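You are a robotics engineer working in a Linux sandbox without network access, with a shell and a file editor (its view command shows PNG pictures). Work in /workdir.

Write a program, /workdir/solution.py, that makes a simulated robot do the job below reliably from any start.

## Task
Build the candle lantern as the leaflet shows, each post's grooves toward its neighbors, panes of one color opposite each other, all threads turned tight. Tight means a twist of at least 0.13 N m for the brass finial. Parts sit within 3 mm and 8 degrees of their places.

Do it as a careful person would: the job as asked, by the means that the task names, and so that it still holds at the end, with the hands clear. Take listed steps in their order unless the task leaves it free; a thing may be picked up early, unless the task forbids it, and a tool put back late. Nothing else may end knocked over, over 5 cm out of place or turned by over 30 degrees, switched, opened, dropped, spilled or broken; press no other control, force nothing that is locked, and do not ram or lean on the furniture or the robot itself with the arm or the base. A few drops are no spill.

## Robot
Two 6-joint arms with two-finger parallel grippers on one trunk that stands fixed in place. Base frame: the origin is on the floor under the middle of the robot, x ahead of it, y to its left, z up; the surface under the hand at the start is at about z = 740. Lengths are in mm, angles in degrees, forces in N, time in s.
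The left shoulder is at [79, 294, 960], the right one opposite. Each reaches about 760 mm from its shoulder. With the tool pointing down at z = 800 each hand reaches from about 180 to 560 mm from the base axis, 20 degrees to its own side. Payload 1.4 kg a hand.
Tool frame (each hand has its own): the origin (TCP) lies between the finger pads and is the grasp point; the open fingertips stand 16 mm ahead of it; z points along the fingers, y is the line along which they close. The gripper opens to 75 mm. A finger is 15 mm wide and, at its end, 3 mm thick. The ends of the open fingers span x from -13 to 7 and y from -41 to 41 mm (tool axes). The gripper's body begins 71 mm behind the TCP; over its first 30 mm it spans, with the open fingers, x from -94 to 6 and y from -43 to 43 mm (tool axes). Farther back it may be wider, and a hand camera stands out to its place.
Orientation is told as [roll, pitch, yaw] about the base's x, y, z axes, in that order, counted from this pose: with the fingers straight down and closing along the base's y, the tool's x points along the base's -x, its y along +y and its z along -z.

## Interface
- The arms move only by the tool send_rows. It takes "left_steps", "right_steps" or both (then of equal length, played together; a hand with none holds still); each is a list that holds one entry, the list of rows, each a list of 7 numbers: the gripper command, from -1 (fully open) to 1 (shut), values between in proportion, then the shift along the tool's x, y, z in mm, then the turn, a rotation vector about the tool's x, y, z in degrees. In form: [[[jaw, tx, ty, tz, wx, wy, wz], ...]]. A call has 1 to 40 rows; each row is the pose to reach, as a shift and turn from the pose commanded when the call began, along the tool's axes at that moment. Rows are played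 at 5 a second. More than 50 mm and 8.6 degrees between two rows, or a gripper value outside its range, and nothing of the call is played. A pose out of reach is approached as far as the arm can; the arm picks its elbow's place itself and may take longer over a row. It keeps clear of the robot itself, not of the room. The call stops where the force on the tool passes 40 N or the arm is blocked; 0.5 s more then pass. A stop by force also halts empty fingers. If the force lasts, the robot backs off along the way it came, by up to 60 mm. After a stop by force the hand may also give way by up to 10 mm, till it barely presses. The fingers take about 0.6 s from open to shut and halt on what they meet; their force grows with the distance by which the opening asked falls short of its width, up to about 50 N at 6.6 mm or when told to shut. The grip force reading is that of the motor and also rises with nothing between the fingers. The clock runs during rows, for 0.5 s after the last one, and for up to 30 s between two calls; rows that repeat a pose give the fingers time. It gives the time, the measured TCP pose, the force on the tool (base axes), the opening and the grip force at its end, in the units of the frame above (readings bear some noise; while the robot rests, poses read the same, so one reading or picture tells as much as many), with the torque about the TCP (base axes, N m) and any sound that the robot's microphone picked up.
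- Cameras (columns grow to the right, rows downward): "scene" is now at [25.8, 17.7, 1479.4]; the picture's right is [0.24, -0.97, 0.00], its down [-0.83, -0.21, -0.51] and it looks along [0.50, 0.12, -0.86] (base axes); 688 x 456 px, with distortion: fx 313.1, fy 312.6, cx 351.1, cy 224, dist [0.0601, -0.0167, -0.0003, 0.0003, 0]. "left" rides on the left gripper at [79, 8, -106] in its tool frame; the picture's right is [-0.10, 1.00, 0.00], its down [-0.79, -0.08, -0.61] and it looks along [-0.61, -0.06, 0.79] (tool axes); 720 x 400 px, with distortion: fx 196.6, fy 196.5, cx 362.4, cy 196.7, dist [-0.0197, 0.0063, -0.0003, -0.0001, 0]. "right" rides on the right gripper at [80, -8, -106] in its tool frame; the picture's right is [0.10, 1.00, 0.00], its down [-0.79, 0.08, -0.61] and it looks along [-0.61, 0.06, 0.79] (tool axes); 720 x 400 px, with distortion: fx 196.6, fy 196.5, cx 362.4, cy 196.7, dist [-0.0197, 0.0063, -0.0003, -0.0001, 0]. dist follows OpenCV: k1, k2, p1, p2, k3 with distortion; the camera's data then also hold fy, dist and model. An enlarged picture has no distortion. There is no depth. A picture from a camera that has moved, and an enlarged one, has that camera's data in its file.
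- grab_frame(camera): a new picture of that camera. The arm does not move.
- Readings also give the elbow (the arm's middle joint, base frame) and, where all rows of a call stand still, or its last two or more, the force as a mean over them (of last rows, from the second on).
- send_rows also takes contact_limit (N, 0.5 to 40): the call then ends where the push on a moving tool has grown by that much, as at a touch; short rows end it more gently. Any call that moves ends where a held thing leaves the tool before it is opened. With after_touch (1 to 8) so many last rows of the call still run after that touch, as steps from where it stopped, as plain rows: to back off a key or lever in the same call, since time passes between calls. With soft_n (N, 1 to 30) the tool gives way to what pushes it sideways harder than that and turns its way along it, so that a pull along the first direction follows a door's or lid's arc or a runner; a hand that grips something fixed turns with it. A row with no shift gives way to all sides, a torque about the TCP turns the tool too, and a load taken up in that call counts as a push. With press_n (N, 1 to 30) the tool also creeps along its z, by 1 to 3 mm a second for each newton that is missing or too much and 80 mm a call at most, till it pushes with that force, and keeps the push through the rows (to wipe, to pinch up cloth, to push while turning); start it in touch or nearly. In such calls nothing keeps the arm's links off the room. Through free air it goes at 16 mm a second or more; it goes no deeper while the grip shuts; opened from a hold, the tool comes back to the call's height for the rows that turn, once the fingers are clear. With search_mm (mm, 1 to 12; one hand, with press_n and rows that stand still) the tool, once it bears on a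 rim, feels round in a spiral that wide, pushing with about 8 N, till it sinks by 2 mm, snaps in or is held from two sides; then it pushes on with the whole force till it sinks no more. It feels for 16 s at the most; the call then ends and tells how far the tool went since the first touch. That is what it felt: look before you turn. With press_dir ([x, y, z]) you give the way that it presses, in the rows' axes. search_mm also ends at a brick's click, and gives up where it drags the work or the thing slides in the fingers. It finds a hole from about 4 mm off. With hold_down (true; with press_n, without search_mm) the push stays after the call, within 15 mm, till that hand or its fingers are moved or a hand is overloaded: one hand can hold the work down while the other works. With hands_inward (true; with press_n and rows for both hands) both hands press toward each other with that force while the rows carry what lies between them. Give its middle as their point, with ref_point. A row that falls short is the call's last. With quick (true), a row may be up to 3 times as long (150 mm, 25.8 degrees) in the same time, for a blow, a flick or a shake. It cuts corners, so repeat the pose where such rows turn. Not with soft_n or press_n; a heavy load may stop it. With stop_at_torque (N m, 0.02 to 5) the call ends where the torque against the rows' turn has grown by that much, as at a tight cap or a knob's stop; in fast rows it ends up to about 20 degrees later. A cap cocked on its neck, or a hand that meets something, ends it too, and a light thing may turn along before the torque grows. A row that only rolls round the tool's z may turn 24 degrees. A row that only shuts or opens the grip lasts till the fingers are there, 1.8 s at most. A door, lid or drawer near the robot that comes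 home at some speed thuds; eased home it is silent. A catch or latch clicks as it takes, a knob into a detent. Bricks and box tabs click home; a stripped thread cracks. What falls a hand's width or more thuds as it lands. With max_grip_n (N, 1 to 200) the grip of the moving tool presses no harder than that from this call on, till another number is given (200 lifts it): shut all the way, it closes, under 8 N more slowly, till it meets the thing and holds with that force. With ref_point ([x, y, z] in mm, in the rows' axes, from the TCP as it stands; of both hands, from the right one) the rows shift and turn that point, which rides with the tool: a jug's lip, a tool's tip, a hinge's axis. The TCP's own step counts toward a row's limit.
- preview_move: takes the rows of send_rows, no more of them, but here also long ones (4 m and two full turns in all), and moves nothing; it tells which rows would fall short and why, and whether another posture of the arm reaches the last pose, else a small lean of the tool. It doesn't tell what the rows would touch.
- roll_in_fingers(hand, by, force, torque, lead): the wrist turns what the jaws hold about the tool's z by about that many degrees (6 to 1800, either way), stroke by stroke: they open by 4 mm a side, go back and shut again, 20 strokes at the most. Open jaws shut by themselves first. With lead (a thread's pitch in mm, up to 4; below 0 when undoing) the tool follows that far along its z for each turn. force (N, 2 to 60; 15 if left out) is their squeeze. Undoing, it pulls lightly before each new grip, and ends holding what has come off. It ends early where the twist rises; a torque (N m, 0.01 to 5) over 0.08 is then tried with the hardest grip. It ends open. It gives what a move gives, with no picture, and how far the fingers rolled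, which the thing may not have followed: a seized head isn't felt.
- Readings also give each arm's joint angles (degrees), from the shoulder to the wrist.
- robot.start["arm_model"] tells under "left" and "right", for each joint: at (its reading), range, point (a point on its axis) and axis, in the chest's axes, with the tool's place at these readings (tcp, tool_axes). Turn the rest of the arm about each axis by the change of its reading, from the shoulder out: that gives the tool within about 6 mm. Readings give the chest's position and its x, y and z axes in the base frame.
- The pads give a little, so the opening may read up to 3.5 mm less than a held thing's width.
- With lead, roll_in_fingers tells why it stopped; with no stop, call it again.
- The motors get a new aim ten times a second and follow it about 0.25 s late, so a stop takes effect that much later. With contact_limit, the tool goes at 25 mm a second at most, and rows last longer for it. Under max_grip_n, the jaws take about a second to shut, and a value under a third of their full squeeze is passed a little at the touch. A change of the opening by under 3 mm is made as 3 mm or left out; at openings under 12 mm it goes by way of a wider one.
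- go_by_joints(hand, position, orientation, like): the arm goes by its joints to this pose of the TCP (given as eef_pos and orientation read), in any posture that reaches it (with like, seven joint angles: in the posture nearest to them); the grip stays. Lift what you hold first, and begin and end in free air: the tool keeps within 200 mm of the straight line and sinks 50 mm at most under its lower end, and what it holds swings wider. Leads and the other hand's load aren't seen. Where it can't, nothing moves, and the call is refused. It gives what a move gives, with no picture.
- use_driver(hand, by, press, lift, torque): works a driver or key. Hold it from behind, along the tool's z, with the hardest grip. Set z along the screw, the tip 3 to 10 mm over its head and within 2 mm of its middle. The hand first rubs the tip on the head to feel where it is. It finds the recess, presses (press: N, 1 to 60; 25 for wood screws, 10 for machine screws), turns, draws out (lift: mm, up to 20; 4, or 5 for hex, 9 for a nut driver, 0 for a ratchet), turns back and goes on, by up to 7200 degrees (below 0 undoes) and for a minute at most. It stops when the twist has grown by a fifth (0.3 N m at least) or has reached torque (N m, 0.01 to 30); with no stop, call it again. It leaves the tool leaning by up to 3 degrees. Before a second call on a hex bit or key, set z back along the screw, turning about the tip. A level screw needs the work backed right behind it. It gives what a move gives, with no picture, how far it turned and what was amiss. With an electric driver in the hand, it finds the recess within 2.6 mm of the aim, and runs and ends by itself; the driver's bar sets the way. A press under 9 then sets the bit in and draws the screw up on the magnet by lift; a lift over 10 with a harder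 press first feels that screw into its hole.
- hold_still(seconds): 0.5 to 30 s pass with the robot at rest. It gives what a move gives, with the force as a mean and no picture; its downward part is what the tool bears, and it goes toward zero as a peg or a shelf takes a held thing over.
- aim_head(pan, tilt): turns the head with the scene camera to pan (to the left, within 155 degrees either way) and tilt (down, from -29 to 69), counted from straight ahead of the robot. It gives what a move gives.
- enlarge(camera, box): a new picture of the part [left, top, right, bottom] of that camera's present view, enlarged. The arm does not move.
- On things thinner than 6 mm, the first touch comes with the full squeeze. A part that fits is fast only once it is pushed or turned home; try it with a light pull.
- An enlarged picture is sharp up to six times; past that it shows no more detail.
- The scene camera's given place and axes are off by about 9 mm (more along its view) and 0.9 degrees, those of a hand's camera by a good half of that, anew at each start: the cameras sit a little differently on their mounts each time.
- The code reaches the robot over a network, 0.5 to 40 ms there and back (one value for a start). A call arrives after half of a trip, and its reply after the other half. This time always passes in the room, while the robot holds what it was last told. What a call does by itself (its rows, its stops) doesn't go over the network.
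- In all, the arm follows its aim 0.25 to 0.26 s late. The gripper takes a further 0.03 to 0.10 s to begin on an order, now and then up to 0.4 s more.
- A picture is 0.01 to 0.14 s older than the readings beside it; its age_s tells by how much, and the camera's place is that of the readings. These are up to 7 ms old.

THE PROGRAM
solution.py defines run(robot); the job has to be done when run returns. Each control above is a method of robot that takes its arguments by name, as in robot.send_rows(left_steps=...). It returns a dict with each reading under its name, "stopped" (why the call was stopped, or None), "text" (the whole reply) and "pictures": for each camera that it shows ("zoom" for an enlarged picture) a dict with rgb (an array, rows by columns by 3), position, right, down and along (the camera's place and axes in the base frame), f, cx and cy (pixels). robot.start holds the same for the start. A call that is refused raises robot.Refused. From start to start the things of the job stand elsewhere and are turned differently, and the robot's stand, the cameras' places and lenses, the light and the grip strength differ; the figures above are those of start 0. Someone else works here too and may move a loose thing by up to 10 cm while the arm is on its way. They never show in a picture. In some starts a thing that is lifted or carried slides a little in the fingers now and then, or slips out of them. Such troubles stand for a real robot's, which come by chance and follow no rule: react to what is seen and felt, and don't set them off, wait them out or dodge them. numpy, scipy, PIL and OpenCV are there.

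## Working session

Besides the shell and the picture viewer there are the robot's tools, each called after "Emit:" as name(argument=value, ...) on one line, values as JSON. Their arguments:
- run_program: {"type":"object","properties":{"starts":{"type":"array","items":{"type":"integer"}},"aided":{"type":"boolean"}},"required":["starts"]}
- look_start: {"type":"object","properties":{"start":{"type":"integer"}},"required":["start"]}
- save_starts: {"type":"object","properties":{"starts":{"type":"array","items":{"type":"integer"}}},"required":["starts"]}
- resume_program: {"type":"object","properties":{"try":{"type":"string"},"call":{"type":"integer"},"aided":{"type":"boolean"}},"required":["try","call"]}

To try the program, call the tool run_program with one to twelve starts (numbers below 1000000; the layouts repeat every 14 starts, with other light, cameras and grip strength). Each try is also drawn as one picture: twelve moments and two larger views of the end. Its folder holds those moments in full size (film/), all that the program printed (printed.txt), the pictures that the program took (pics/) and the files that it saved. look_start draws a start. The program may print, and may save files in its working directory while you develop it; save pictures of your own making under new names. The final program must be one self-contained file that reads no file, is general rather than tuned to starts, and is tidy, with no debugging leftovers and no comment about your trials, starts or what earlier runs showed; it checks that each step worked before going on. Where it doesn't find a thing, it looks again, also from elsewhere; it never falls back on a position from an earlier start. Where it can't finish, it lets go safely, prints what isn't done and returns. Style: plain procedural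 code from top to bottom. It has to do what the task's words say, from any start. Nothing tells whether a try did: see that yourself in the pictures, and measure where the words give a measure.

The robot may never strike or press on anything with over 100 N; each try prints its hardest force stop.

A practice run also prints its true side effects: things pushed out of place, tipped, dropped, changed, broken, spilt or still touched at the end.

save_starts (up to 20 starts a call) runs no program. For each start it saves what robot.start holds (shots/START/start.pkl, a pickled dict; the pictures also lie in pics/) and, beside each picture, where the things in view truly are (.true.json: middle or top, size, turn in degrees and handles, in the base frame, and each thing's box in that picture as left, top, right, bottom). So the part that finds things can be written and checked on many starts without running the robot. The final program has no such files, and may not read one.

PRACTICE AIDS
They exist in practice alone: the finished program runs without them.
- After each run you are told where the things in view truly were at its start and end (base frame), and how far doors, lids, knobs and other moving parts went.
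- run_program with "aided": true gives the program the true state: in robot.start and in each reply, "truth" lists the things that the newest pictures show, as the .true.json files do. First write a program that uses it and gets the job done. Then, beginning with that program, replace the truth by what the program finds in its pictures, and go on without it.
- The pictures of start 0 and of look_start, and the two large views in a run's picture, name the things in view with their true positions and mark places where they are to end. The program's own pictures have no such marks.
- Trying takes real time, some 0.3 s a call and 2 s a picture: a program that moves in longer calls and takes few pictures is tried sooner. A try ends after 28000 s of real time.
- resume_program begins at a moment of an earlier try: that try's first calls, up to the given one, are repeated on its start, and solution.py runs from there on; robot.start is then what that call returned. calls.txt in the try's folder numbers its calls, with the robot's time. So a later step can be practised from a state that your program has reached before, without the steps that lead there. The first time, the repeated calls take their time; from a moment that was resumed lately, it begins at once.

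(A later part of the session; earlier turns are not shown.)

```bash
cd /workdir/src; cat p7_plan.py p8_act.py p8z_turn.py
```

```text
# ---------------------------------------------------------------- planning a grip

def pinches(points, yaws, tilts, low):
    """Poses of the tool in a body's frame that pinch it at these points, with the fingertips no lower than low."""
    grasps = []
    for point in points:
        for tilt in tilts:
            slant = np.radians(abs(tilt))
            depth = np.clip(16 - (point[2] - low - 5.5 * np.sin(slant)) / np.cos(slant), 3, 14)
            grasps.append(tool(point, np.asarray(yaws, float), tilt) @ pose((0, 0, -depth)))
    return np.concatenate(grasps)


def four_ways(grasps):
    return np.concatenate([upright(yaw=yaw) @ grasps for yaw in range(0, 360, 90)])


def handling(grasps, width, opening, force, tilt):
    return Record(grasps=grasps, width=width, opening=opening, force=force, tilt=tilt)


ALL_ROUND = np.arange(0, 360, 15.)
HANDLING = {
    'base': handling(four_ways(pinches([(ROD_PITCH, ROD_PITCH, 118)], (135, -45), range(-20, 50, 10), 0)), 4.5, 30, 200, 15),
    'rack': handling(pinches([(x, y, 21) for x in (-46, 0, 46) for y in SLOTS], (0, 180), (*range(-10, 55, 10), 55), 11), 24, 38, 200, 30),
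    'cup': handling(pinches([(0, 0, 13)], ALL_ROUND, range(0, 55, 5), 6.5), 49.6, 64, 20, 20),
    'candle': handling(pinches([(0, 0, 54)], ALL_ROUND, range(0, 65, 10), 0), 40, 56, 20, 20),
    'post': handling(pinches([(0, 0, POST_HEIGHT - 13)], (0, 90, 180, 270), range(-15, 70, 5), 0), 20, 34, 35, 20),
    'frame': handling(four_ways(pinches([(x, 54, 7) for x in (-15, 0, 15)], (0, 180), range(-10, 55, 10), 2), ), 32, 48, 45, 10),
    'finial': handling(pinches([(0, 0, 7.5)], ALL_ROUND, range(0, 55, 5), 2), 21.4, 38, 20, 15),
}
for kind in PANES:
    HANDLING[kind] = handling(pinches([(x, 0, PANE_HEIGHT - 12) for x in (-18, 0, 18)], (0, 180), range(-30, 65, 5), 0), 5, 24, 35, 15)


def grips_all_round(points, yaws, tilts):
    """Poses of the tool in a body's frame that pinch it at these points, with the ends of the fingers or deeper."""
    return np.concatenate([tool(point, yaw, np.asarray(tilts, float)) @ pose((0, 0, -depth))
                           for point in points for yaw in yaws for depth in (8, 12)])


def righting(grasps, twins, leans):
    """How a fallen part may be gripped, which turns of it look alike, and at which leans it may be set down."""
    return Record(grasps=grasps, twins=np.array(twins), leans=np.array(leans, float))


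ANY_TURN = upright(yaw=ALL_ROUND)
RIGHTING = {
    'cup': righting(grips_all_round([(0, 0, 8), (0, 0, 11)], [0], range(-180, 180, 5)), ANY_TURN, (20, 40, 90)),
    'candle': righting(grips_all_round([(0, 0, z) for z in (20, 34, 52)], [0], range(-180, 180, 10)), ANY_TURN, (12, 90)),
    'finial': righting(grips_all_round([(0, 0, 6), (0, 0, 8.5)], [0], range(-180, 180, 5)), ANY_TURN, (15, 30, 90)),
    'post': righting(grips_all_round([(0, 0, z) for z in (70, 90, 110)], range(0, 360, 90), range(-100, 101, 10)), [pose(), FLIPS['post']], (90,)),
    'frame': righting(grips_all_round([(x, 54, 5) for x in (-20, 0, 20)], (0, 180), range(-60, 61, 10)), [*QUARTERS, *QUARTERS @ FLIPS['frame']], (20,)),
}
for kind in PANES:
    RIGHTING[kind] = righting(pinches([(x, 0, PANE_HEIGHT - 12) for x in (-32, -16, 0, 16, 32)], (0, 180), range(-60, 71, 10), 0),
                              [pose(), FLIPS[kind]], ())
ENTRY = {'cup': BASE_TOP - RECESS_FLOOR, 'candle': 18 - CUP_FLOOR, 'post': ROD_TOP - POCKET_FLOOR, 'finial': 4.5,
         'frame': ROD_TOP - POCKET_FLOOR - POST_HEIGHT, **dict.fromkeys(PANES, PANE_HEIGHT)}


def targets(parent, poses, entry=0., costs=0., direct=False):
    """Poses in a parent, one of which a body is to take.

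    It has to be lowered the last entry mm. Direct: it is not carried there, but lifted by entry and moved straight.
    """
    poses = np.asarray(poses)
    return Record(parent=parent, poses=poses.reshape(-1, 4, 4), entry=entry, costs=(np.zeros(poses.shape[:-2]) + costs).ravel(), direct=direct)


def in_room(parent, local):
    return local if parent is None else where(parent) @ local


def holder_of(body):
    return next((hand for hand in SIDE if load_of(hand) is body), None)


def grasp_of(hand):
    return inverse(where(load_of(hand))) @ hand_pose(hand)


def host_of(body):
    """What a body sits in, or the base if it has fallen on that."""
    base = world.bodies['base']
    on_base = body.fallen and np.abs(middle_of(body.kind, inverse(where(base)) @ where(body))[:2]).max() < 70
    return base if on_base else body.parent


def top_of(parent):
    return corners_of(family(lineage(parent)[-1]))[:, 2].max() if parent else TABLE


def hover_height(body, T, parent):
    """How far over the grasp T the open hand is clear of a body and of what it stands in."""
    own = 20 if body.fallen else body.shape.box[:, 2].max() - HANDLING[body.kind].grasps[:, 2, 3].min()
    return np.maximum(top_of(parent) - T[..., 2, 3], own) + 30


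def approach_height(body, T, grasp, parent):
    """How far over its place T a carried body, and the open hand after it, are clear of all that belongs to the parent."""
    return np.maximum(top_of(parent) - T[..., 2, 3] + 14, hover_height(body, T @ grasp, parent))


def lift_height(body):
    """How far a body has to rise until it is free."""
    own, others = skin_points([body]), skin_points(standing_but(family(body)))
    near = others[cKDTree(own[:, :2]).query(others[:, :2], distance_upper_bound=9)[0] < 9]
    return max(near[:, 2].max(initial=0) - own[:, 2].min() + 12, 36)


def withdrawn(T, distance):
    """The tool moved back from T as nearly upward as the fingers allow, which is square to the line on which they close."""
    return pose(np.asarray(distance, float)[..., None] * unit(UP - T[..., 2, 1:2] * T[..., :3, 1])) @ T


def column(T, height):
    """Poses on the tool's way from T back by this distance."""
    return withdrawn(T[..., None, :, :], np.asarray(height, float)[..., None] * np.array([0, .1, .25, .45, .7, 1]))


def strain(hand, paths):
    """A cost for paths that come near the arm's limits, infinite beyond them."""
    least = slack(hand, joints_for(hand, paths)).min(-1)
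    return np.where(least > 4, (np.maximum(24 - least, 0) / 12) ** 2, np.inf)


def over_table(mover, T):
    return (T[..., 2, :3] @ mover.corners.T).min(-1) + T[..., 2, 3] > TABLE + 1


def choose(body, goal):
    """The best hand, grasp and target for a body; None if there is no way."""
    held, how, start = holder_of(body), HANDLING[body.kind], where(body)
    ends, best = in_room(goal.parent, goal.poses), None
    twins, grasps = pose()[None], grasp_of(held)[None] if held else how.grasps
    if body.fallen and not held:
        twins, grasps = RIGHTING[body.kind].twins, RIGHTING[body.kind].grasps
    picks, lift = start @ twins[:, None] @ grasps, 0 if goal.direct else lift_height(body)
    hovers = hover_height(body, picks, None if held else host_of(body))

    def drop_paths(grasp, ends):
        if not goal.direct:
            return column(ends @ grasp, approach_height(body, ends, grasp, goal.parent))
        ways = start @ from_six(to_six(inverse(start) @ ends)[:, None] * np.linspace(0, 1, 7)[:, None])
        return np.concatenate([column(ends @ grasp, hover_height(body, ends @ grasp, goal.parent)), raised(ways, goal.entry) @ grasp], 1)

    for hand in [held] if held else SIDE:
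        mover, known = hand_bulk(hand, how.opening), {}
        before, after = surroundings(hand, [], []), surroundings(hand, family(body), [])

        def tightness(path, around):
            key = (path[[0, -1]].round(2) + 0.).tobytes()
            if key not in known:
                gap = clearance(hand, joints_for(hand, path), mover, around, 12).min()
                known[key] = (12 - gap) ** 2 / 40 if gap > 1 else np.inf
            return known[key]

        pick_costs = np.abs(180 - lean_of(picks) - how.tilt) / 40
        if not held:
            free = over_table(mover, picks)
            paths = np.concatenate([column(picks[free], hovers[free]), raised(picks[free], np.maximum(hovers[free], lift))[:, None]], 1)
            pick_costs[free] += strain(hand, paths)
            pick_costs[~free] = np.inf
        drop_costs = np.full((len(grasps), len(ends)), np.inf)
        for g in np.flatnonzero(np.isfinite(pick_costs).any(0)):
            free = over_table(mover, ends @ grasps[g])
            if free.any():
                drop_costs[g, free] = strain(hand, drop_paths(grasps[g], ends[free])) + goal.costs[free]
        least = pick_costs + drop_costs.min(1, initial=np.inf)
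        for t, g in zip(*np.unravel_index(np.argsort(least, axis=None), least.shape)):
            if least[t, g] >= (best.cost if best else np.inf) or len(known) > 1500:
                break
            pick_cost = pick_costs[t, g] + (0 if held else tightness(column(picks[t, g], hovers[t, g]), before))
            for k in np.argsort(drop_costs[g])[:60 if held else 16]:
                limit = best.cost if best else np.inf
                if pick_cost + drop_costs[g, k] >= limit:
                    break
                cost = pick_cost + drop_costs[g, k] + tightness(drop_paths(grasps[g], ends[[k]])[0], after)
                if cost < limit:
                    best = Record(hand=hand, twin=twins[t], grasp=grasps[g], target=goal.poses[k], cost=cost)
    return best


# ---------------------------------------------------------------- taking and placing

# How far a load may have slid in the fingers: across them, toward a finger and downward, and its turns about these ways.
SLIDE = np.array([1, .6, 3, 1, 2, 1])


def leeway(body, unsure):
    """How far a body may lie from where the model has it."""
    turn = 1e-3 if body.kind in ROUND else 1.5
    if body.fallen:
        return np.repeat((1.5, 2), 3)
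    if body.parent is None:
        return on_table(3, turn)
    if body.parent.kind == 'rack':
        return np.array([1, .3, 1e-3, 1.5, .1, .2])
    return on_table(1, 2 * turn, 3, 1) if unsure else on_table(.3, turn, .3, .2)


def look(hand, subject):
    """Fits the hands, the load and a thing on the table to new pictures of all cameras that face them."""
    arm, load = world.arms[hand], load_of(hand)
    settle(hand)
    check_hold(hand)
    held, root = family(arm.body)[1:], subject and lineage(subject)[-1]
    fixed = family(root) if root else []
    points = corners_of(held + fixed)
    hands = [h for h in SIDE if h == hand or in_view(h, hand_pose(h), skin_points(held + fixed)).mean() > .08]
    pictures = [snap(h, points, 16) for h in hands] + [snap('scene', points, 6)]
    freedom = {**{h + ' hand': np.repeat((1, .25), 3) for h in hands}, **{b.name: leeway(b, b is subject) for b in fixed}}
    if load:
        T = where(load)
        put(arm.grip, upright(hand_pose(hand)[:3, 3], bearing(hand_pose(hand)[:3, 1]) - 90))
        put(load, T)
        freedom[arm.grip.name] = SLIDE
    before = {name: world.bodies[name].local for name in freedom}
    for doubt in (1, 2.5, 4):
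        if root and doubt > 1:
            search(pictures, fixed, root, leeway(root, True) * doubt, 5, 400)
        if load:
            fit(pictures, fixed, freedom, (6, 4))
            search(pictures, held, arm.grip, SLIDE * doubt * (.5, .6, .9, .6, .8, .6), 5, 400)
        result = fit(pictures, fixed + held, freedom, (6, 4, 3, 2, 1.5, 1.2))
        missing = [b for b in (load, root, subject) if b and (result.share[b.name] < .5 if result.count[b.name] >= 12 else b is not root or b is subject)]
        if not missing:
            for h in hands:
                errors = world.arms[h].errors
                errors.root = hand_pose(h) @ inverse(before[h + ' hand']) @ errors.root
            return pictures
        for name, local in before.items():
            world.bodies[name].local = local
    raise Trouble('the %s is not where it was' % missing[0].name, missing[0])


def check_hold(hand):
    """Notices a load that has left the fingers."""
    load = load_of(hand)
    if load and world.arms[hand].opening < HANDLING[load.kind].width - 4.2:
        lose(load)
        raise Trouble('the %s slipped out of the fingers' % load.name)


def feel_way(hand, T, step, limit):
    """Moves the tool straight to T, or until something is in the way. Gives the distance that is left."""
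    left = length(hand_pose(hand)[:3, 3] - T[:3, 3])
    while glide(hand, T, step, contact_limit=limit):
        check_hold(hand)
        before, left = left, length(hand_pose(hand)[:3, 3] - T[:3, 3])
        if before - left < 3 or left < 5:
            return left
    return 0.


def slide_to(hand, T, step=15.):
    stopped = glide(hand, T, step)
    check_hold(hand)
    if stopped:
        raise Trouble('the %s arm was stopped: %s' % (hand, stopped))


def reach_down(hand, body, T, hover):
    """Lowers the open fingers from this height over the grasp T to either side of a body."""
    slide_to(hand, withdrawn(T, hover - 5))
    if feel_way(hand, withdrawn(T, 5), 5, 6) > 3 or feel_way(hand, T, 1.5, 4) > 3.5:
        raise Trouble('something is in the way of the fingers at the %s' % body.name, body)


def pinch(hand, body, force):
    set_jaws(hand, 0, 1, max_grip_n=force)
    rest()
    if not -4.2 < world.arms[hand].opening - HANDLING[body.kind].width < 2.5:
        raise Trouble('the fingers did not get the %s' % body.name, body)


def take(body, plan):
    """Grips a body. Gives the height to which it has to be lifted."""
    hand, how, body.local = plan.hand, HANDLING[body.kind], body.local @ plan.twin
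    hover = hover_height(body, where(body) @ plan.grasp, host_of(body))
    park(OTHER[hand])
    set_jaws(hand, how.opening)
    travel(hand, joints_for(hand, withdrawn(where(body) @ plan.grasp, hover)))
    pictures = look(hand, body)
    if body.kind == 'post' and not body.fallen and face_grooves(pictures, body):
        raise Trouble('the %s faces another way' % body.name)
    reach_down(hand, body, where(body) @ plan.grasp, hover)
    pinch(hand, body, how.force)
    attach(body, world.arms[hand].grip)
    return max(lift_height(body), hover)


def release(hand, parent):
    body = load_of(hand)
    set_jaws(hand, HANDLING[body.kind].opening, 2)
    attach(body, parent)
    body.fallen = body.fallen and parent is None
    if parent is None and not body.fallen:
        body.local = upright((*spot(body)[:2], TABLE), yaw_of(where(body)))


def miss_of(body, parent, target):
    """How far a body lies from its target: shift and turn in the target's frame."""
    miss = inverse(in_room(parent, target)) @ where(body)
    return to_six(miss @ upright(yaw=-yaw_of(miss)) if body.kind in ROUND else miss)


def over(hand, goal, target, height):
    """The pose of the hand in which its load is this high over its target."""
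    return raised(in_room(goal.parent, target), height) @ grasp_of(hand)


def line_up(hand, goal, target):
    """Brings the load to just above its place, until the pictures show it in line."""
    body = load_of(hand)
    for _ in range(4):
        slide_to(hand, over(hand, goal, target, max(miss_of(body, goal.parent, target)[2] - 1, goal.entry + 5)), 5)
        feel_way(hand, over(hand, goal, target, goal.entry + 5), 4, 4)
        look(hand, goal.parent)
        if length(miss_of(body, goal.parent, target)[:2]) < 1:
            break


def lead_in(hand, goal, target, hover):
    """With the other hand watching, lines the load up with its place and feels it in."""
    body, path = load_of(hand), over(hand, goal, target, np.linspace(0, hover, 4))
    mouth = apply(raised(in_room(goal.parent, target), goal.entry - 20), prism(body.shape.box[:4, :2] * .5, 0, 50))
    watch(OTHER[hand], mouth, path[0, :3, 1], joints_for(hand, path))
    look(hand, goal.parent)
    if hover > goal.entry + 40:
        slide_to(hand, over(hand, goal, target, hover - 4), 5)
        feel_way(hand, over(hand, goal, target, goal.entry + 14), 8, 6)
        look(hand, goal.parent)
    for attempt in range(8):
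        line_up(hand, goal, target)
        aside = pose(np.append(world.random.normal(0, .25 * min(attempt, 4), 2), 0))
        feel_way(hand, aside @ over(hand, goal, target, goal.entry + 2.5), 3, 3)
        feel_way(hand, aside @ over(hand, goal, target, max(goal.entry - 8, -1)), 1.5, 3)
        look(hand, goal.parent)
        miss = miss_of(body, goal.parent, target)
        if miss[2] < goal.entry - 2.2 and length(miss[:2]) < 3:
            return
        slide_to(hand, raised(aim_of(hand), 6), 5)
    raise Trouble('the %s does not go in' % body.name)


def seat(hand, goal, target):
    """Lowers the load until it stands. Where it sticks on the way, it is eased and set straight."""
    body = load_of(hand)
    for _ in range(4):
        height = miss_of(body, goal.parent, target)[2]
        if height < 12 or feel_way(hand, over(hand, goal, target, 10), 5, 8) < 5 or goal.parent is None:
            feel_way(hand, over(hand, goal, target, -2.5), 1.5, 4)
            return
        slide_to(hand, raised(aim_of(hand), 3), 3)
        look(hand, goal.parent)
        slide_to(hand, over(hand, goal, target, miss_of(body, goal.parent, target)[2]), 3)
    raise Trouble('the %s sticks' % body.name)


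def shift_directly(hand, goal, target):
    """Lifts the load a little, if at all, and moves it straight to its place."""
    start, grasp = where(load_of(hand)), grasp_of(hand)
    end = in_room(goal.parent, target)
    way = np.concatenate([between(start, raised(start, goal.entry), 3), raised(between(start, end, 8, 5), goal.entry)])
    stopped = play(hand, joints_for(hand, way @ grasp))
    check_hold(hand)
    if stopped:
        raise Trouble('the %s arm was stopped: %s' % (hand, stopped))
    if goal.entry:
        look(hand, goal.parent)
        seat(hand, goal, target)


def carry(body, goal, plan):
    """Takes a body, unless it is in a hand already, brings it to its target and looks at the result."""
    hand, target, arm, height = plan.hand, plan.target, world.arms[plan.hand], 0
    arm.goal = goal
    if not holder_of(body):
        arm.tries, height = 0, take(body, plan)
    if goal.direct:
        shift_directly(hand, goal, target)
    else:
        slide_to(hand, raised(aim_of(hand), height), 6)
        hover = approach_height(body, in_room(goal.parent, target), grasp_of(hand), goal.parent)
        travel(hand, joints_for(hand, over(hand, goal, target, hover)))
        if goal.entry:
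            lead_in(hand, goal, target, hover)
        seat(hand, goal, target)
    release(hand, goal.parent)
    slide_to(hand, withdrawn(aim_of(hand), hover_height(body, hand_pose(hand), goal.parent)), 10)
    if not body.fallen:
        look(hand, body)
        return
    lose(body)
    if not inspect(body, body.last):
        raise Trouble('the %s is not where it was set down' % body.name)


def way_out(hand):
    """Joint angles that lift the hand straight up until it and its load are free, and whether the arm reaches so far."""
    load, heights = load_of(hand), np.arange(1, 220, 6.)
    least = max(lift_height(load) if load else 0, TABLE + 150 - hand_pose(hand)[2, 3])
    joints = joints_for(hand, raised(hand_pose(hand), heights))
    joints = joints[:np.append(slack(hand, joints) < -4, True).argmax()]
    if len(joints) == 0:
        return joints, True
    gaps = clearance(hand, joints, loaded_bulk(hand), surroundings(hand), 14)
    merits = np.minimum(gaps, 14) + np.minimum(heights[:len(joints)], least) / 10
    return joints[:merits.argmax() + 1], gaps[merits.argmax()] > 3


def back_out(hand):
    """Frees the hand. A load that it cannot lift clear is left where it is; that one is given back."""
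    arm, load = world.arms[hand], load_of(hand)
    joints, free = way_out(hand)
    left = load if load and (arm.goal.direct or not free) else None
    if left:
        release(hand, arm.goal.parent)
        joints, _ = way_out(hand)
    elif not load and arm.jaw > .99:
        set_jaws(hand, min(arm.opening + 16, 75), 2)
    if len(joints) > 1:
        play(hand, joints, contact_limit=15)
    return left


def regroup(suspect):
    """After trouble: frees and lifts the hands and looks over the table again."""
    for hand in SIDE:
        try:
            check_hold(hand)
        except Trouble as trouble:
            print(trouble)
        suspect = back_out(hand) or suspect
    resurvey(suspect)


# ---------------------------------------------------------------- screwing a finial down

TIGHT, STROKE_STEP = .2, 7.5


def plan_strokes(finial):
    """The hand, the grasp and the angle for the longest strokes round a finial on its rod."""
    yaws, options = np.arange(360, -360, -STROKE_STEP), []
    for hand in SIDE:
        mover, around = hand_bulk(hand, HANDLING['finial'].opening), surroundings(hand, [finial], [])
        for tilt in (0, 10, 20, 30):
            grasps = pinches([(0, 0, 7)], yaws, [tilt], 2.5)
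            T = pose(spot(finial)) @ grasps
            free = (slack(hand, joints_for(hand, T)) > 7) & (slack(hand, joints_for(hand, raised(T, 50))) > 3)
            free[free] = clearance(hand, joints_for(hand, T[free]), mover, around, 10) > 1
            run = max(np.split(np.arange(len(yaws)), np.flatnonzero(~free)), key=len)[1:30]
            if len(run) > 8:
                options.append(Record(hand=hand, grasps=grasps[run], angle=(len(run) - 1) * STROKE_STEP, merit=len(run) - tilt / 10))
    if not options:
        raise Trouble('there is no room to turn the %s' % finial.name, finial)
    return max(options, key=lambda option: option.merit)


def turn_about(hand, centre, angle, step, **options):
    """Turns the hand about the upright line through centre, clockwise from above."""
    count = max(int(np.ceil(abs(angle) / step)), 1)
    turns = pose(centre) @ upright(yaw=-angle * np.arange(1, count + 1) / count) @ pose(-centre)
    stopped = play(hand, joints_for(hand, turns @ aim_of(hand)), **options)
    if stopped and 'torque' not in stopped:
        raise Trouble('the %s arm was stopped: %s' % (hand, stopped))
    return stopped


def felt_twist(hand, count):
    """The mean of the last and some more readings of the torque about the vertical."""
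    readings = [world.reply[hand + '_ft_torque'][2]]
    for _ in range(count - 1):
        rest()
        readings.append(world.reply[hand + '_ft_torque'][2])
    return np.mean(readings)


def snug_up(hand, centre, angle):
    """Turns on in small steps until the twist is well over what is asked. Gives the highest twist that was felt."""
    most = 0.
    for _ in range(int(angle / 4)):
        turn_about(hand, centre, 4, 2)
        most = max(most, felt_twist(hand, 2))
        if most > TIGHT + .05:
            break
    return most


def screw_down(finial):
    """Turns a finial stroke by stroke until it is tight. The grip is so light that it slips before the thread suffers."""
    plan, how = plan_strokes(finial), HANDLING['finial']
    hand, force = plan.hand, 30.

    def start():
        return pose(spot(finial)) @ plan.grasps[0]

    def turned():
        return (30 - yaw_of(aim_of(hand) @ inverse(start()))) % 360 - 30

    park(OTHER[hand])
    set_jaws(hand, how.opening)
    travel(hand, joints_for(hand, raised(start(), 50)))
    watch(OTHER[hand], corners_of([finial]), start()[:3, 1], joints_for(hand, pose(spot(finial)) @ plan.grasps[::3]))
    look(hand, finial)
    reach_down(hand, finial, start(), 50)
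    for stroke in range(int(4300 / plan.angle)):
        look(hand, finial)
        slide_to(hand, start())
        pinch(hand, finial, force)
        twist, overdue = 0, stroke * plan.angle > 2900
        if overdue or turn_about(hand, spot(finial), plan.angle, STROKE_STEP, stop_at_torque=.14):
            twist = snug_up(hand, spot(finial), min(plan.angle - turned(), 64))
        set_jaws(hand, how.opening)
        if twist > .1:
            finial.tight = twist - max(felt_twist(hand, 5), 0) > TIGHT
            force = min(force * 1.12, 44)
        if finial.tight:
            break
        turn_about(hand, spot(finial), -turned(), 3 * STROKE_STEP, quick=True)
    slide_to(hand, raised(aim_of(hand), 50), 10)
    look(hand, finial)
    if not finial.tight:
        raise Trouble('the %s does not become tight' % finial.name, finial)
```

```bash
cd /workdir/src; cat p9_job.py x_dev.py t_n.py rs.sh ed.py fake.py
```

```text
# ---------------------------------------------------------------- the job

SITE_MIDDLE = np.array([335., 0, TABLE])
TWINS = {'post': QUARTERS[:1], 'frame': QUARTERS, 'pink pane': QUARTERS[::2], 'teal pane': QUARTERS[::2],
         'cup': ANY_TURN, 'candle': ANY_TURN, 'finial': ANY_TURN}


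def need(body):
    if not found(body):
        raise Trouble('the %s is not in sight' % body.name)
    return body


def move_best(bodies, goal):
    """Carries the one of these bodies to the goal for which that is easiest. Gives whether there was a way."""
    plans = [(choose(need(body), goal), body) for body in bodies]
    plans = [(plan, body) for plan, body in plans if plan]
    if plans:
        plan, body = min(plans, key=lambda pair: pair[0].cost)
        carry(body, goal, plan)
    return bool(plans)


def footprint(body, T):
    outline = line_points(rim(body.shape.box[:4, :2], 0), 12)[0]
    return apply(T, np.vstack([outline, outline * .5]))


def free_places(body):
    """Some free places on the table within easy reach, clear of the lantern's site, and their costs."""
    radius = body.shape.radius
    places = WORK_AREA[(room_on_table(WORK_AREA) > radius + 25) & (np.abs(distance_to_arms(WORK_AREA) - 370) < 130)]
    places = places[(np.abs(places - world.site)[:, :2].max(1) > 115 + radius) & (np.abs(places[:, 1]) < 470) & (places[:, 0] > 230)]
    room = floor_points([body]).query(places[:, :2])[0] - radius
    costs = length(places - spot(body)) / 300 + np.maximum(70 - room, 0) / 20 + (np.abs(places[:, 1]) < 130) * (places[:, 0] > world.site[0])
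    costs[room < 12] = np.inf
    best = []
    while len(best) < 10 and np.isfinite(costs).any():
        best.append((*places[costs.argmin()], costs.min()))
        costs[length(places - best[-1][:3]) < 40] = np.inf
    best = np.reshape(best, (-1, 4))
    return best[:, :3], best[:, 3]


def set_aside(body):
    """Stands a body on a free part of the table, or a pane in the rack. Gives whether there was a way.

    A fallen part may be let go at a lean from which it rights itself, or else be laid on its side for another grip.
    """
    if body.kind in PANES:
        rack = need(world.bodies['rack'])
        return move_best([body], targets(rack, vacant(SLOT_SEATS, family(rack)[1:])[:, None] @ QUARTERS[::2], RACK_TOP - RACK_FLOOR))
    places, costs = free_places(body)
    leans = RIGHTING[body.kind].leans if body.fallen else ()
    ways = (LEFT, -LEFT) if body.kind in ROUND else (LEFT, -LEFT, AHEAD, -AHEAD)
    attitudes = np.array([np.eye(3)] + [about(way, lean) for lean in leans for way in ways])
    turns = about(UP, yaw_of(where(body)) + ALL_ROUND[::2])[:, None] @ attitudes
    poses = pose(places[:, None, None], turns) @ pose(-body.shape.middle)
    poses = raised(poses, TABLE - (poses[..., 2, :3] @ np.vstack(body.shape.solids).T).min(-1) - poses[..., 2, 3])
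    outward = unit((places - [min(map(shoulder, SIDE), key=lambda s: length(s - p)) for p in places]) * (1, 1, 0))
    awkward = np.maximum((poses[..., :3, 2] * outward[:, None, None]).sum(-1), 0)
    return len(places) and move_best([body], targets(None, poses, costs=costs[:, None, None] + lean_of(poses) / 15 + 2 * awkward * (lean_of(poses) > 60)))


def insist(done, text, *bodies):
    if not done:
        raise Trouble('there is no way to ' + text % tuple(b.name for b in bodies), *bodies[:1])


def choose_site():
    """A place for the base that both arms reach well and where few things have to make room."""
    base = world.bodies['base']
    sites = SITE_MIDDLE + np.stack(np.meshgrid(np.arange(-35, 90, 10), np.arange(-80, 81, 10), 0), -1).reshape(-1, 3)
    costs = (length(sites - SITE_MIDDLE) / 70) ** 2 + 100. * (room_on_table(footprint(base, pose(sites))).min(-1) < 12)
    for body in things():
        if body.parent is None and found(body) and body is not base:
            gap = site_gap(body, sites)
            if body.kind in ROUND + ('frame',):
                costs += 1.5 * (gap < 30)
            else:
                costs += 100. * (gap < 15) + (np.maximum(110 - gap, 0) / 50) ** 2
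    return sites[costs.argmin()]


def site_gap(body, sites):
    return np.abs(footprint(body, where(body)) - sites[..., None, :])[..., :2].max(-1).min(-1) - 70


def stand_base():
    """Brings the base to where both arms reach it, square to the robot."""
    base = need(world.bodies['base'])
    if length(spot(base) - world.site) < 25 and abs(wrap(yaw_of(where(base)), 90)) < 7:
        return False
    for body in things(*ROUND, 'frame'):
        if found(body) and body.parent is None and site_gap(body, world.site) < 25:
            insist(set_aside(body), 'set the %s aside', body)
            return True
    insist(move_best([base], targets(None, pose(world.site) @ QUARTERS)), 'move the %s', base)
    return True


def in_lantern(*kinds):
    return [b for b in things(*kinds) if b.parent is world.bodies['base']]


def seated(body, seat):
    miss = miss_of(body, world.bodies['base'], seat @ TWINS[body.kind][np.abs(wrap(yaw_of(inverse(seat @ TWINS[body.kind]) @ body.local))).argmin()])
    sunk = 8 * (body.kind == 'finial')
    return length(miss[:2]) < 2.6 and -2.2 - sunk < miss[2] < 2.2 and length(miss[3:5]) < 5 and abs(miss[5]) < 6


def vacant(seats, parts):
    return np.array([seat for seat in seats if all(length(b.local[:2, 3] - seat[:2, 3]) > 30 for b in parts)]).reshape(-1, 4, 4)


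def fit_parts(kind, seats=None):
    """Sets the next part of this kind into one of the seats."""
    base, seats = need(world.bodies['base']), SEATS[kind] if seats is None else seats
    right = [b for b in in_lantern(kind) if any(seated(b, seat) for seat in seats)]
    if len(right) == len(things(kind)):
        return False
    loose = [need(b) for b in things(kind) if not any(b is r for r in right)]
    loose = [b for b in loose if b.parent is base or b.fallen] or loose
    if not move_best(loose, targets(base, vacant(seats, right)[:, None] @ TWINS[kind], ENTRY[kind])):
        bring_nearer(loose[0])
    return True


def bring_nearer(body):
    if body.parent is world.bodies['rack']:
        drag_rack()
    else:
        insist(set_aside(body), 'reach the %s', body)


def fit_posts():
    """Puts the next post on a rod, or turns one that is on its rod until its grooves face its neighbours."""
    base, posts = need(world.bodies['base']), in_lantern('post')
    for post in posts:
        seat = SEATS['post'][length(SEATS['post'][:, :2, 3] - post.local[:2, 3]).argmin()]
        if not seated(post, seat):
            turns = np.array([0.] if abs(wrap(yaw_of(seat) - yaw_of(post.local))) < 135 else [0., 90, -90])
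            insist(move_best([post], targets(base, seat @ upright(yaw=turns), 8, 2. * (turns != 0), True)), 'turn the %s', post)
            return True
    loose = [need(b) for b in things('post') if b.parent is not base]
    if loose and not move_best(loose, targets(base, vacant(SEATS['post'], posts)[:, None] @ QUARTERS, ENTRY['post'], (0, 3, 4, 3))):
        bring_nearer(loose[0])
    return bool(loose)


def fit_panes(kind):
    """Panes of one colour go opposite each other."""
    sides = SEATS[kind]
    for pane in in_lantern(*PANES)[:1]:
        side = length(sides[:, :2, 3] - pane.local[:2, 3]).argmin()
        sides = sides[(side + (pane.kind != kind)) % 2::2]
    return fit_parts(kind, sides)


def rack_goal(ends, costs):
    """Those of the poses to which the rack can be dragged straight without touching anything."""
    rack = world.bodies['rack']
    ways = where(rack) @ from_six(to_six(inverse(where(rack)) @ ends)[:, None] * np.linspace(.2, 1, 5)[:, None])
    points = footprint(rack, ways)
    gaps = floor_points([rack]).query(points[..., :2], distance_upper_bound=50)[0].min(-1)
    free = (gaps > np.linspace(4, 14, 5)).all(-1) & (room_on_table(points).min((1, 2)) > 5)
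    best = np.argsort(np.where(free, costs, np.inf))[:min(free.sum(), 40)]
    return targets(None, ends[best], 0, costs[best], True)


def drag_rack():
    """Drags the rack just so far that its panes are within reach."""
    rack = world.bodies['rack']
    if world.rack_home is None:
        world.rack_home = where(rack)
    moves = world.random.uniform(-1, 1, (3000, 3)) * (300, 300, 65) * world.random.uniform(.15, 1, (3000, 1))
    ends = upright(spot(rack) + moves * (1, 1, 0), yaw_of(where(rack)) + moves[:, 2])
    costs, tilts = length(moves * (1, 1, 2)) / 100, np.array([0, 15, 30, 40, 50])
    grasps = pinches([(0, 0, PANE_HEIGHT - 12)], (0, 180), tilts, 0)
    for pane in family(rack)[1:]:
        picks = ends[:, None] @ pane.local @ grasps
        picks = np.stack([picks, raised(picks, 45)], -3)
        costs += np.min([(strain(hand, picks) + np.repeat(tilts, 2) / 100).min(-1) for hand in SIDE], 0) / 2
    insist(move_best([rack], rack_goal(ends[np.isfinite(costs)], costs[np.isfinite(costs)])), 'draw the %s nearer', rack)


def return_rack():
    if world.rack_home is None:
        return False
    rack = need(world.bodies['rack'])
    miss = miss_of(rack, None, world.rack_home)
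    if length(miss[:2]) < 32 and abs(miss[5]) < 16:
        return False
    moves = world.random.uniform(-1, 1, (200, 3)) * (16, 16, 9)
    ends = world.rack_home @ upright(moves * (1, 1, 0), moves[:, 2])
    insist(move_best([rack], rack_goal(ends, length(moves) / 30)), 'push the %s back', rack)
    return True


def tighten_finials():
    loose = [finial for finial in in_lantern('finial') if not finial.tight]
    if loose:
        screw_down(loose[0])
    return bool(loose)


def prepare():
    first_survey()
    world.rack_home = None
    for hand in SIDE:
        calibrate(hand)
    resurvey()
    world.site = choose_site()


STEPS = [('stand the base within reach', stand_base),
         ('set the cup into the recess', fit_parts, 'cup'),
         ('stand the candle in the cup', fit_parts, 'candle'),
         ('slide the posts onto the rods', fit_posts),
         ('slide in the pink panes', fit_panes, 'pink pane'),
         ('slide in the teal panes', fit_panes, 'teal pane'),
         ('put the rack back', return_rack),
         ('lay on the top frame', fit_parts, 'frame'),
         ('put on the finials', fit_parts, 'finial'),
         ('turn the finials tight', tighten_finials)]


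def finish_carrying():
    """Brings a load that is still in a hand to its goal. One that keeps giving trouble is set down and inspected."""
    for hand, arm in world.arms.items():
        load = load_of(hand)
        if load:
            arm.tries += 1
            if arm.tries > 2 or not move_best([load], arm.goal):
                load.fallen = load.kind in RESTING
                insist(set_aside(load), 'set the %s down', load)
            return True
    return False


def tidy_up():
    """Stands a fallen part up again. Panes are picked up when their turn comes."""
    return any(set_aside(body) for body in standing() if body.fallen and body.kind not in PANES)


def persist(step, *arguments):
    """Repeats a step until it has nothing left to do. A step gives True when it has acted."""
    troubles, suspects = 0, []
    for _ in range(50):
        try:
            if suspects:
                regroup(suspects.pop())
            if not (finish_carrying() or tidy_up() or step(*arguments)):
                return
        except Trouble as trouble:
            troubles, suspects = troubles + 1, [trouble.suspect]
            if troubles > 11:
                raise
            print('Trying again:', trouble)
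    raise Trouble('the step does not come to an end')


def clear_hands():
    """Puts down what the hands still hold and swings them aside."""
    for hand in SIDE:
        for action in (back_out, put_down, park):
            try:
                action(hand)
            except Trouble as trouble:
                print('The %s hand:' % hand, trouble)


def put_down(hand):
    if load_of(hand):
        set_aside(load_of(hand))


def run(robot):
    begin(robot)
    undone = [text for text, *_ in STEPS]
    try:
        prepare()
        for _, step, *arguments in STEPS:
            persist(step, *arguments)
            undone.pop(0)
    except Trouble as trouble:
        print('Giving up: %s. Not done: %s.' % (trouble, '; '.join(undone)))
    clear_hands()


# ---- dev hooks
import pickle, time, os
cv2.setNumThreads(1)
np.set_printoptions(precision=1, suppress=True, linewidth=200)
LOG = []; STATES = {}; DEV = Record(calls=0, t0=time.time(), pics=[], out=None)
def say(*a):
    if DEV.out: DEV.out.write('%4d %4.0fs ' % (DEV.calls, world.reply['clock']) + ' '.join(map(str, a)) + '\n'); DEV.out.flush()
def state():
    return pickle.dumps(dict(bodies={n: (b.kind, b.local, b.parent and b.parent.name, {k: v for k, v in vars(b).items() if k not in ('name', 'kind', 'local', 'parent', 'shape')}) for n, b in world.bodies.items()},
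        arms={h: {k: (vars(v) if k == 'errors' else v) for k, v in vars(a).items() if k not in ('body', 'grip')} for h, a in world.arms.items()},
        lenses={c: vars(l) for c, l in world.lenses.items()}, reply={a: v for a, v in world.reply.items() if a not in ('pictures', 'text', 'truth')},
        rest={k: v for k, v in vars(world).items() if k not in ('bodies', 'arms', 'lenses', 'reply', 'robot', 'last', 'note', 'truth')}))
def restore(s):
    s = pickle.loads(s); world.bodies = {}; vars(world).update(s['rest']); world.reply = s['reply']; world.lenses = {c: Record(**l) for c, l in s['lenses'].items()}
    for n, (k, T, p, x) in s['bodies'].items(): vars(add_body(n, k, T)).update(x)
    for n, (k, T, p, x) in s['bodies'].items(): world.bodies[n].parent = p and world.bodies[p]
    world.arms = {h: Record(**dict(a, errors=Record(**a['errors'])), body=world.bodies[h + ' hand'], grip=world.bodies[h + ' grip']) for h, a in s['arms'].items()}
    note_readings()
_command = command
def command(name, **k):
    r = _command(name, **k); DEV.calls += 1
    if DEV.calls > getattr(DEV, 'last_call', 1e9): raise KeyError('enough')
    if 'truth' in r: world.truth = r['truth']
    if name == 'enlarge':
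        p = r['pictures']['zoom']; DEV.pics.append(dict({a: p[a] for a in ('f', 'cx', 'cy', 'position', 'right', 'down', 'along')}, cam=k['camera'], rgb=cv2.imencode('.jpg', p['rgb'], [1, 93])[1]))
    else:
        snd = [l for l in r['text'].splitlines() if not l.startswith(('left_', 'right_', 'clock', 'chest', 'head', 'stopped')) and 'joints allow' not in l]
        if r['stopped'] or snd: say('   STOP', (r['stopped'] or '').split('(')[0][8:] + 'touch' if 'as was asked' in (r['stopped'] or '') else r['stopped'], snd or '', *[world.arms[h].force for h in SIDE if h + '_steps' in k])
    return r
def traced(name, before=None, after=None, keep=False):
    f = globals()[name]
    def g(*a, **k):
        if before: say(name, *before(*a, **k))
        st, n, calls = keep and state(), len(DEV.pics), DEV.calls
        try:
            r = f(*a, **k)
            if after: say('  ' + name, *after(r, *a, **k))
            return r
        except Trouble as t:
            say('  ' + name, 'TROUBLE', t); raise
        finally:
            if keep: LOG.append(dict(f=name, call=calls, args=[getattr(x, 'name', x if isinstance(x, str) else None) for x in a], state=st, pics=DEV.pics[n:], after=state()))
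    globals()[name] = g
def dev_look(r, hand, subject):
    res = DEV.fit; arm = world.arms[hand]; load = load_of(hand); o = [hand[0], 'n%d' % len(r)]
    for b in {id(x): x for x in (load, subject and lineage(subject)[-1], subject) if x}.values(): o.append('%s %.2f/%d' % (b.name, res.share[b.name], res.count[b.name]))
    o += ['drift %.1f/%.1f' % tuple(length(to_six(inverse(tool_at0(hand)) @ hand_pose(hand)).reshape(2, 3))), 'off %.1f' % length(read_pose(hand)[:3, 3] - arm.aim[:3, 3])]
    if load: o += ['slide', to_six(arm.grip.local)]
    if load and getattr(DEV, 'goal', None): o += ['miss', miss_of(load, DEV.goal[0].parent, DEV.goal[1])]
    elif subject: o += ['at', to_six(subject.local)]
    return o
_fit = fit
def fit(*a, **k):
    DEV.fit = _fit(*a, **k); return DEV.fit
def tool_at0(hand): return arm_errors(hand, world.arms[hand].errors.values).root @ chain(hand, world.arms[hand].joints)[0]
def dev_carry(body, goal, plan):
    DEV.goal = (goal, plan.target); STATES[DEV.calls] = state()
    return body.name, plan.hand, 'tilt %.0f cost %.1f' % (np.degrees(np.arccos(np.clip(-plan.grasp[2, 2], -1, 1))), plan.cost), 'to', to_six(plan.target), 'real %d' % (time.time() - DEV.t0)
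def dev_start():
    DEV.out = open('trace.txt', 'w')
    traced('look', None, dev_look, True); traced('carry', dev_carry); traced('regroup', lambda: ())
    traced('find', None, lambda r, p, b: (b.name, spot(b), '%.2f' % DEV.fit.overall)); traced('watch', None, lambda r, h, p, a, q: (h, 'dist %.0f along %.2f' % (length(spot(world.bodies[h]) - p.mean(0)), abs(a @ (spot(world.bodies[h]) - p.mean(0))) / length(spot(world.bodies[h]) - p.mean(0))))); traced('resurvey', None, None, True)
    traced('feel_way', None, lambda r, h, T, s, l: ('left %.1f' % r, world.arms[h].force)); traced('take', None, lambda r, b, p: ('width', world.arms[p.hand].opening))
    traced('calibrate', None, lambda r, h: (world.arms[h].errors.values,)); traced('travel'); traced('felt_twist', None, lambda r, h, n: ('%.2f' % r, 'grip', world.reply[h + '_finger_force'])); traced('screw_down', lambda f: (f.name, STATES.__setitem__(DEV.calls, state()) or '')); traced('seek_from_above', lambda l, p: ([b.name for b in l],))
    traced('persist', lambda step, *a: (step.__name__, STATES.__setitem__(DEV.calls, state()) or ''))
    for n, a in globals().get('MORE', {}).items(): traced(n, *a)
def dump():
    STATES[DEV.calls] = state()
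    pickle.dump(dict(log=LOG, states=STATES), open('log.pkl', 'wb')); import resource; say('END real %d cpu %d MB %d' % (time.time() - DEV.t0, time.process_time(), resource.getrusage(0).ru_maxrss // 1024))
_astray = astray
def astray(hand, aim):
    r = _astray(hand, aim)
    if r: say('   ASTRAY', to_six(inverse(aim) @ read_pose(hand)), solve_joints(hand, aim), world.arms[hand].readings, [l for l in world.reply['text'].splitlines() if not l.startswith(('left_', 'right_', 'clock', 'chest', 'head'))])
    return r
_run = run
def run(robot):
    dev_start()
    try: _run(robot)
    except Exception as e:
        import traceback; say('CRASH', traceback.format_exc()); print('CRASH', repr(e)[:200])
    finally: dump()
def from_truth(t):
    g = lambda n: [x for x in t if n in x['name']]
    at = lambda x, z=0: upright([x['centre'][0], x['centre'][1], TABLE + z], x['yaw'])
    for n in ('base', 'frame', 'cup', 'pillar'):
        for x in g(n): add_body(n.replace('pillar', 'candle'), n.replace('pillar', 'candle'), at(x))
    for i, x in enumerate(g('finial')): add_body('finial %d' % i, 'finial', at(x))
    for n, par, z in (('grooved', 'holder', 12), ('pane', 'rack', 8)):
        if not g(n): continue
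        p = add_body(par, par, upright([*np.mean([x['centre'] for x in g(n)], 0)[:2], TABLE], g(n)[0]['yaw']))
        for i, x in enumerate(g(n)):
            k = 'post' if n == 'grooved' else x['name']
            b = add_body('%s %d' % (k, i), k, at(x, z)); attach(b, p)
            if z == 8: y = min(SLOTS, key=lambda y: abs(y - b.local[1, 3])); b.local = pose((0, y, 8), about([1, 0, 0], -2.2 * np.sign(b.local[1, 3] - y)))
def draw(picture, bodies=None, scale=1, pixels=4):
    im = cv2.resize(np.clip(picture.rgb, 0, 255).astype(np.uint8), None, fx=scale, fy=scale, interpolation=cv2.INTER_CUBIC); faces = blockers(picture)
    for b in bodies or things():
        seen, n = edges_in(picture, b, faces, pixels)
        for x, y in np.round((project(picture, seen) + .5) * scale - .5).astype(int): im[y, x] = (0, 255, 255) if 'teal' not in b.kind else (255, 0, 0)
    return im
# dry run of the planning on all layouts with a kinematic robot and perfect sight
from fake import *
exec(lib()); command=_command
settle=lambda h:None; look=lambda h,s:None; face_grooves=lambda p,b:0; rest=lambda s=.5:None; resurvey=lambda s=None:None
_sj=set_jaws
def set_jaws(h,o,rows=1,**k):
    _sj(h,o,rows,**k)
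    if o==0: world.robot.grip=HANDLING[world.next.kind].width; world.robot.r[h+'_grip_width']=world.robot.grip; world.reply=world.robot.r; note_readings()
_carry=carry
def carry(body,goal,plan):
    world.next=body; g=plan.grasp; world.o+=' %s:%s%d/%.0f%s'%(body.kind[:2],plan.hand[0],np.degrees(np.arccos(-g[2,2]+1e-9*np.sign(g[2,2]))),plan.cost,'*' if goal.direct else '' if goal.parent else '^'); _carry(body,goal,plan); body.local=plan.target
_watch=watch
def watch(h,p,a,q):
    _watch(h,p,a,q); v=spot(world.bodies[h])-p.mean(0); world.o+='(%d %.1f)'%(length(v),abs(a@v)/length(v))
def regroup(s): raise SystemError
def screw_down(f):
    p=plan_strokes(f); world.o+=' %s%d'%(p.hand[0],p.angle); f.tight=True
import resource
for S in map(int,sys.argv[1:]):
    R=Fake(S,globals()); begin(R); t=time.time(); from_truth(R.start['truth']); world.o=''
    world.table=ConvexHull(rectangle(350,600,560,50) if S!=8 else np.array([(285,-35),(700,380),(1000,0),(400,-700),(150,-500)])).equations
    if S==8: world.table=pickle.loads(pickle.load(open('/tmp/s36.pkl','rb')))['rest']['table']
    for n in ('frame','cup','candle'):
        if n not in world.bodies: add_body(n,n,upright((420,-380,740)))
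    try:
        for h in SIDE: park(h)
        world.rack_home=None; world.site=choose_site()
        for _,step,*a in STEPS: persist(step,*a)
    except SystemError as e: world.o+=' FAIL '
    print('L%d'%S,world.site[:2],'%ds'%(time.time()-t),'sim %d'%R.r['clock'],'%dMB'%(resource.getrusage(0).ru_maxrss//1024),world.o,flush=True)
# rs.sh run start call [exp.py] : build a solution.py that resumes from a logged state
cat > /tmp/e_resume.py <<P
def begin(robot):
    d = pickle.load(open('/workdir/runs/$(printf %03d $1)_start$2/log.pkl', 'rb')); world.robot = robot; restore(d['states'][$3]); DEV.calls = $3
def prepare(): pass
P
[ -n "$4" ] && cat $4 >> /tmp/e_resume.py
sh mk.sh /tmp/e_resume.py
def sub(f,a,b):
    f='/workdir/src/'+f; s=open(f).read(); assert a in s,(f,a); open(f,'w').write(s.replace(a,b,1))
def redef(f,name,text):
    import re
    f='/workdir/src/'+f; s=open(f).read(); m=re.search(r'^def %s\(.*?(?=^\S|\Z)'%name,s,re.S|re.M) 
    m=re.search(r'^def %s\(.*?\n(?=\n\n\S|\n*\Z)'%name,s,re.S|re.M); assert m,name
    open(f,'w').write(s[:m.start()]+text.strip('\n')+'\n'+s[m.end():])
import pickle, json, glob
def lib(extra=''):
    src = ''.join(open(f).read() for f in sorted(glob.glob('/workdir/src/p[0-9]*.py'))) + open('/workdir/src/x_dev.py').read() + extra
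    open('/tmp/lib.py', 'w').write(src); return compile(src, '/tmp/lib.py', 'exec')
class Fake:
    "kinematic stand-in for the robot"
    class Refused(Exception): pass
    def __init__(s, n, g):
        s.g = g; s.start = pickle.load(open(f'/workdir/shots/{n}/start.pkl', 'rb')); s.r = {k: v for k, v in s.start.items() if k != 'pictures'}
        s.start['truth'] = json.load(open(f'/workdir/shots/{n}/pics/000_scene.true.json'))['things']; s.rows = 0
    def send_rows(s, **k):
        g = s.g; np = g['np']
        for h in ('left', 'right'):
            if h + '_steps' in k:
                rows = np.array(k[h + '_steps'][0]); s.rows += len(rows); P = g['from_six'](np.vstack([np.zeros(6), rows[:, 1:]])); d = g['to_six'](g['inverse'](P[:-1]) @ P[1:])
                m = 3 if k.get('quick') else 1
                assert g['length'](d[:, :3]).max() < 50 * m and g['length'](d[:, 3:]).max() < 8.6 * m
                T = g['world'].arms[h].aim @ P[-1]
                s.r[h + '_eef_pos'] = T[:3, 3].tolist(); s.r[h + '_orientation'] = g['Rotation'].from_matrix(T[:3, :3] @ g['FINGERS_DOWN']).as_euler('xyz', degrees=True).tolist()
                s.r[h + '_grip_width'] = (1 - rows[-1, 0]) * 37.5 if rows[-1, 0] < 1 else getattr(s, 'grip', 0); s.r['clock'] += .5 + .2 * len(rows)
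        return dict(s.r, stopped=None)
import sys; sys.path.insert(0, '/workdir/dev')
from vw import sheet
import cv2, numpy as np
np.set_printoptions(precision=2, suppress=True, linewidth=170)
def load(run, start):
    d = pickle.load(open(f'/workdir/runs/{run:03d}_start{start}/log.pkl', 'rb'))
    for p in d['log']: p['rgb'] = cv2.imdecode(p['rgb'], 1)
    return d
class Rec:
    def __init__(s, d): s.start = d['start']
class Crop:
    "serves scene enlargements from logged 6x tiles"
    class Refused(Exception): pass
    def __init__(s, d, g):
        s.g = g; L = d['log']; s.T = [p for p in L if p['tag'] == 'tile']; s.r = dict(L[0]['r']); s.start = dict(d['start'], **s.r); s.full = L[0]; s.n = 0
        s.truth = max([p['truth'] for p in L[:25]], key=len)
    def aim_head(s, **k): return s.r
    hold_still = aim_head
    def enlarge(s, camera, box):
        s.n += 1; lens = s.g['world'].lenses[camera]; u = (np.reshape(box, (2, 2)) - lens.centre) / lens.f; u = np.array([[u[i, 0], u[j, 1]] for i in (0, 1) for j in (0, 1)])
        u = u / (1 + lens.k1 * (u ** 2).sum(1, keepdims=True) * .9); lo, hi = u.min(0), u.max(0); f = min(np.array([688, 452]) / (hi - lo)); c = np.array([344, 226]) - (lo + hi) / 2 * f
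        im = np.zeros((452, 688, 3), np.uint8)
        for t in [s.full] + s.T:
            k = f / t['f']; src = cv2.GaussianBlur(t['rgb'], (0, 0), .35 / k) if k < .7 else t['rgb']
            cv2.warpAffine(src, np.array([[k, 0, c[0] - k * t['cx']], [0, k, c[1] - k * t['cy']]]), (688, 452), im, borderMode=cv2.BORDER_TRANSPARENT)
        return dict(pictures=dict(zoom=dict(s.full, rgb=im, f=f, cx=c[0], cy=c[1])))
```

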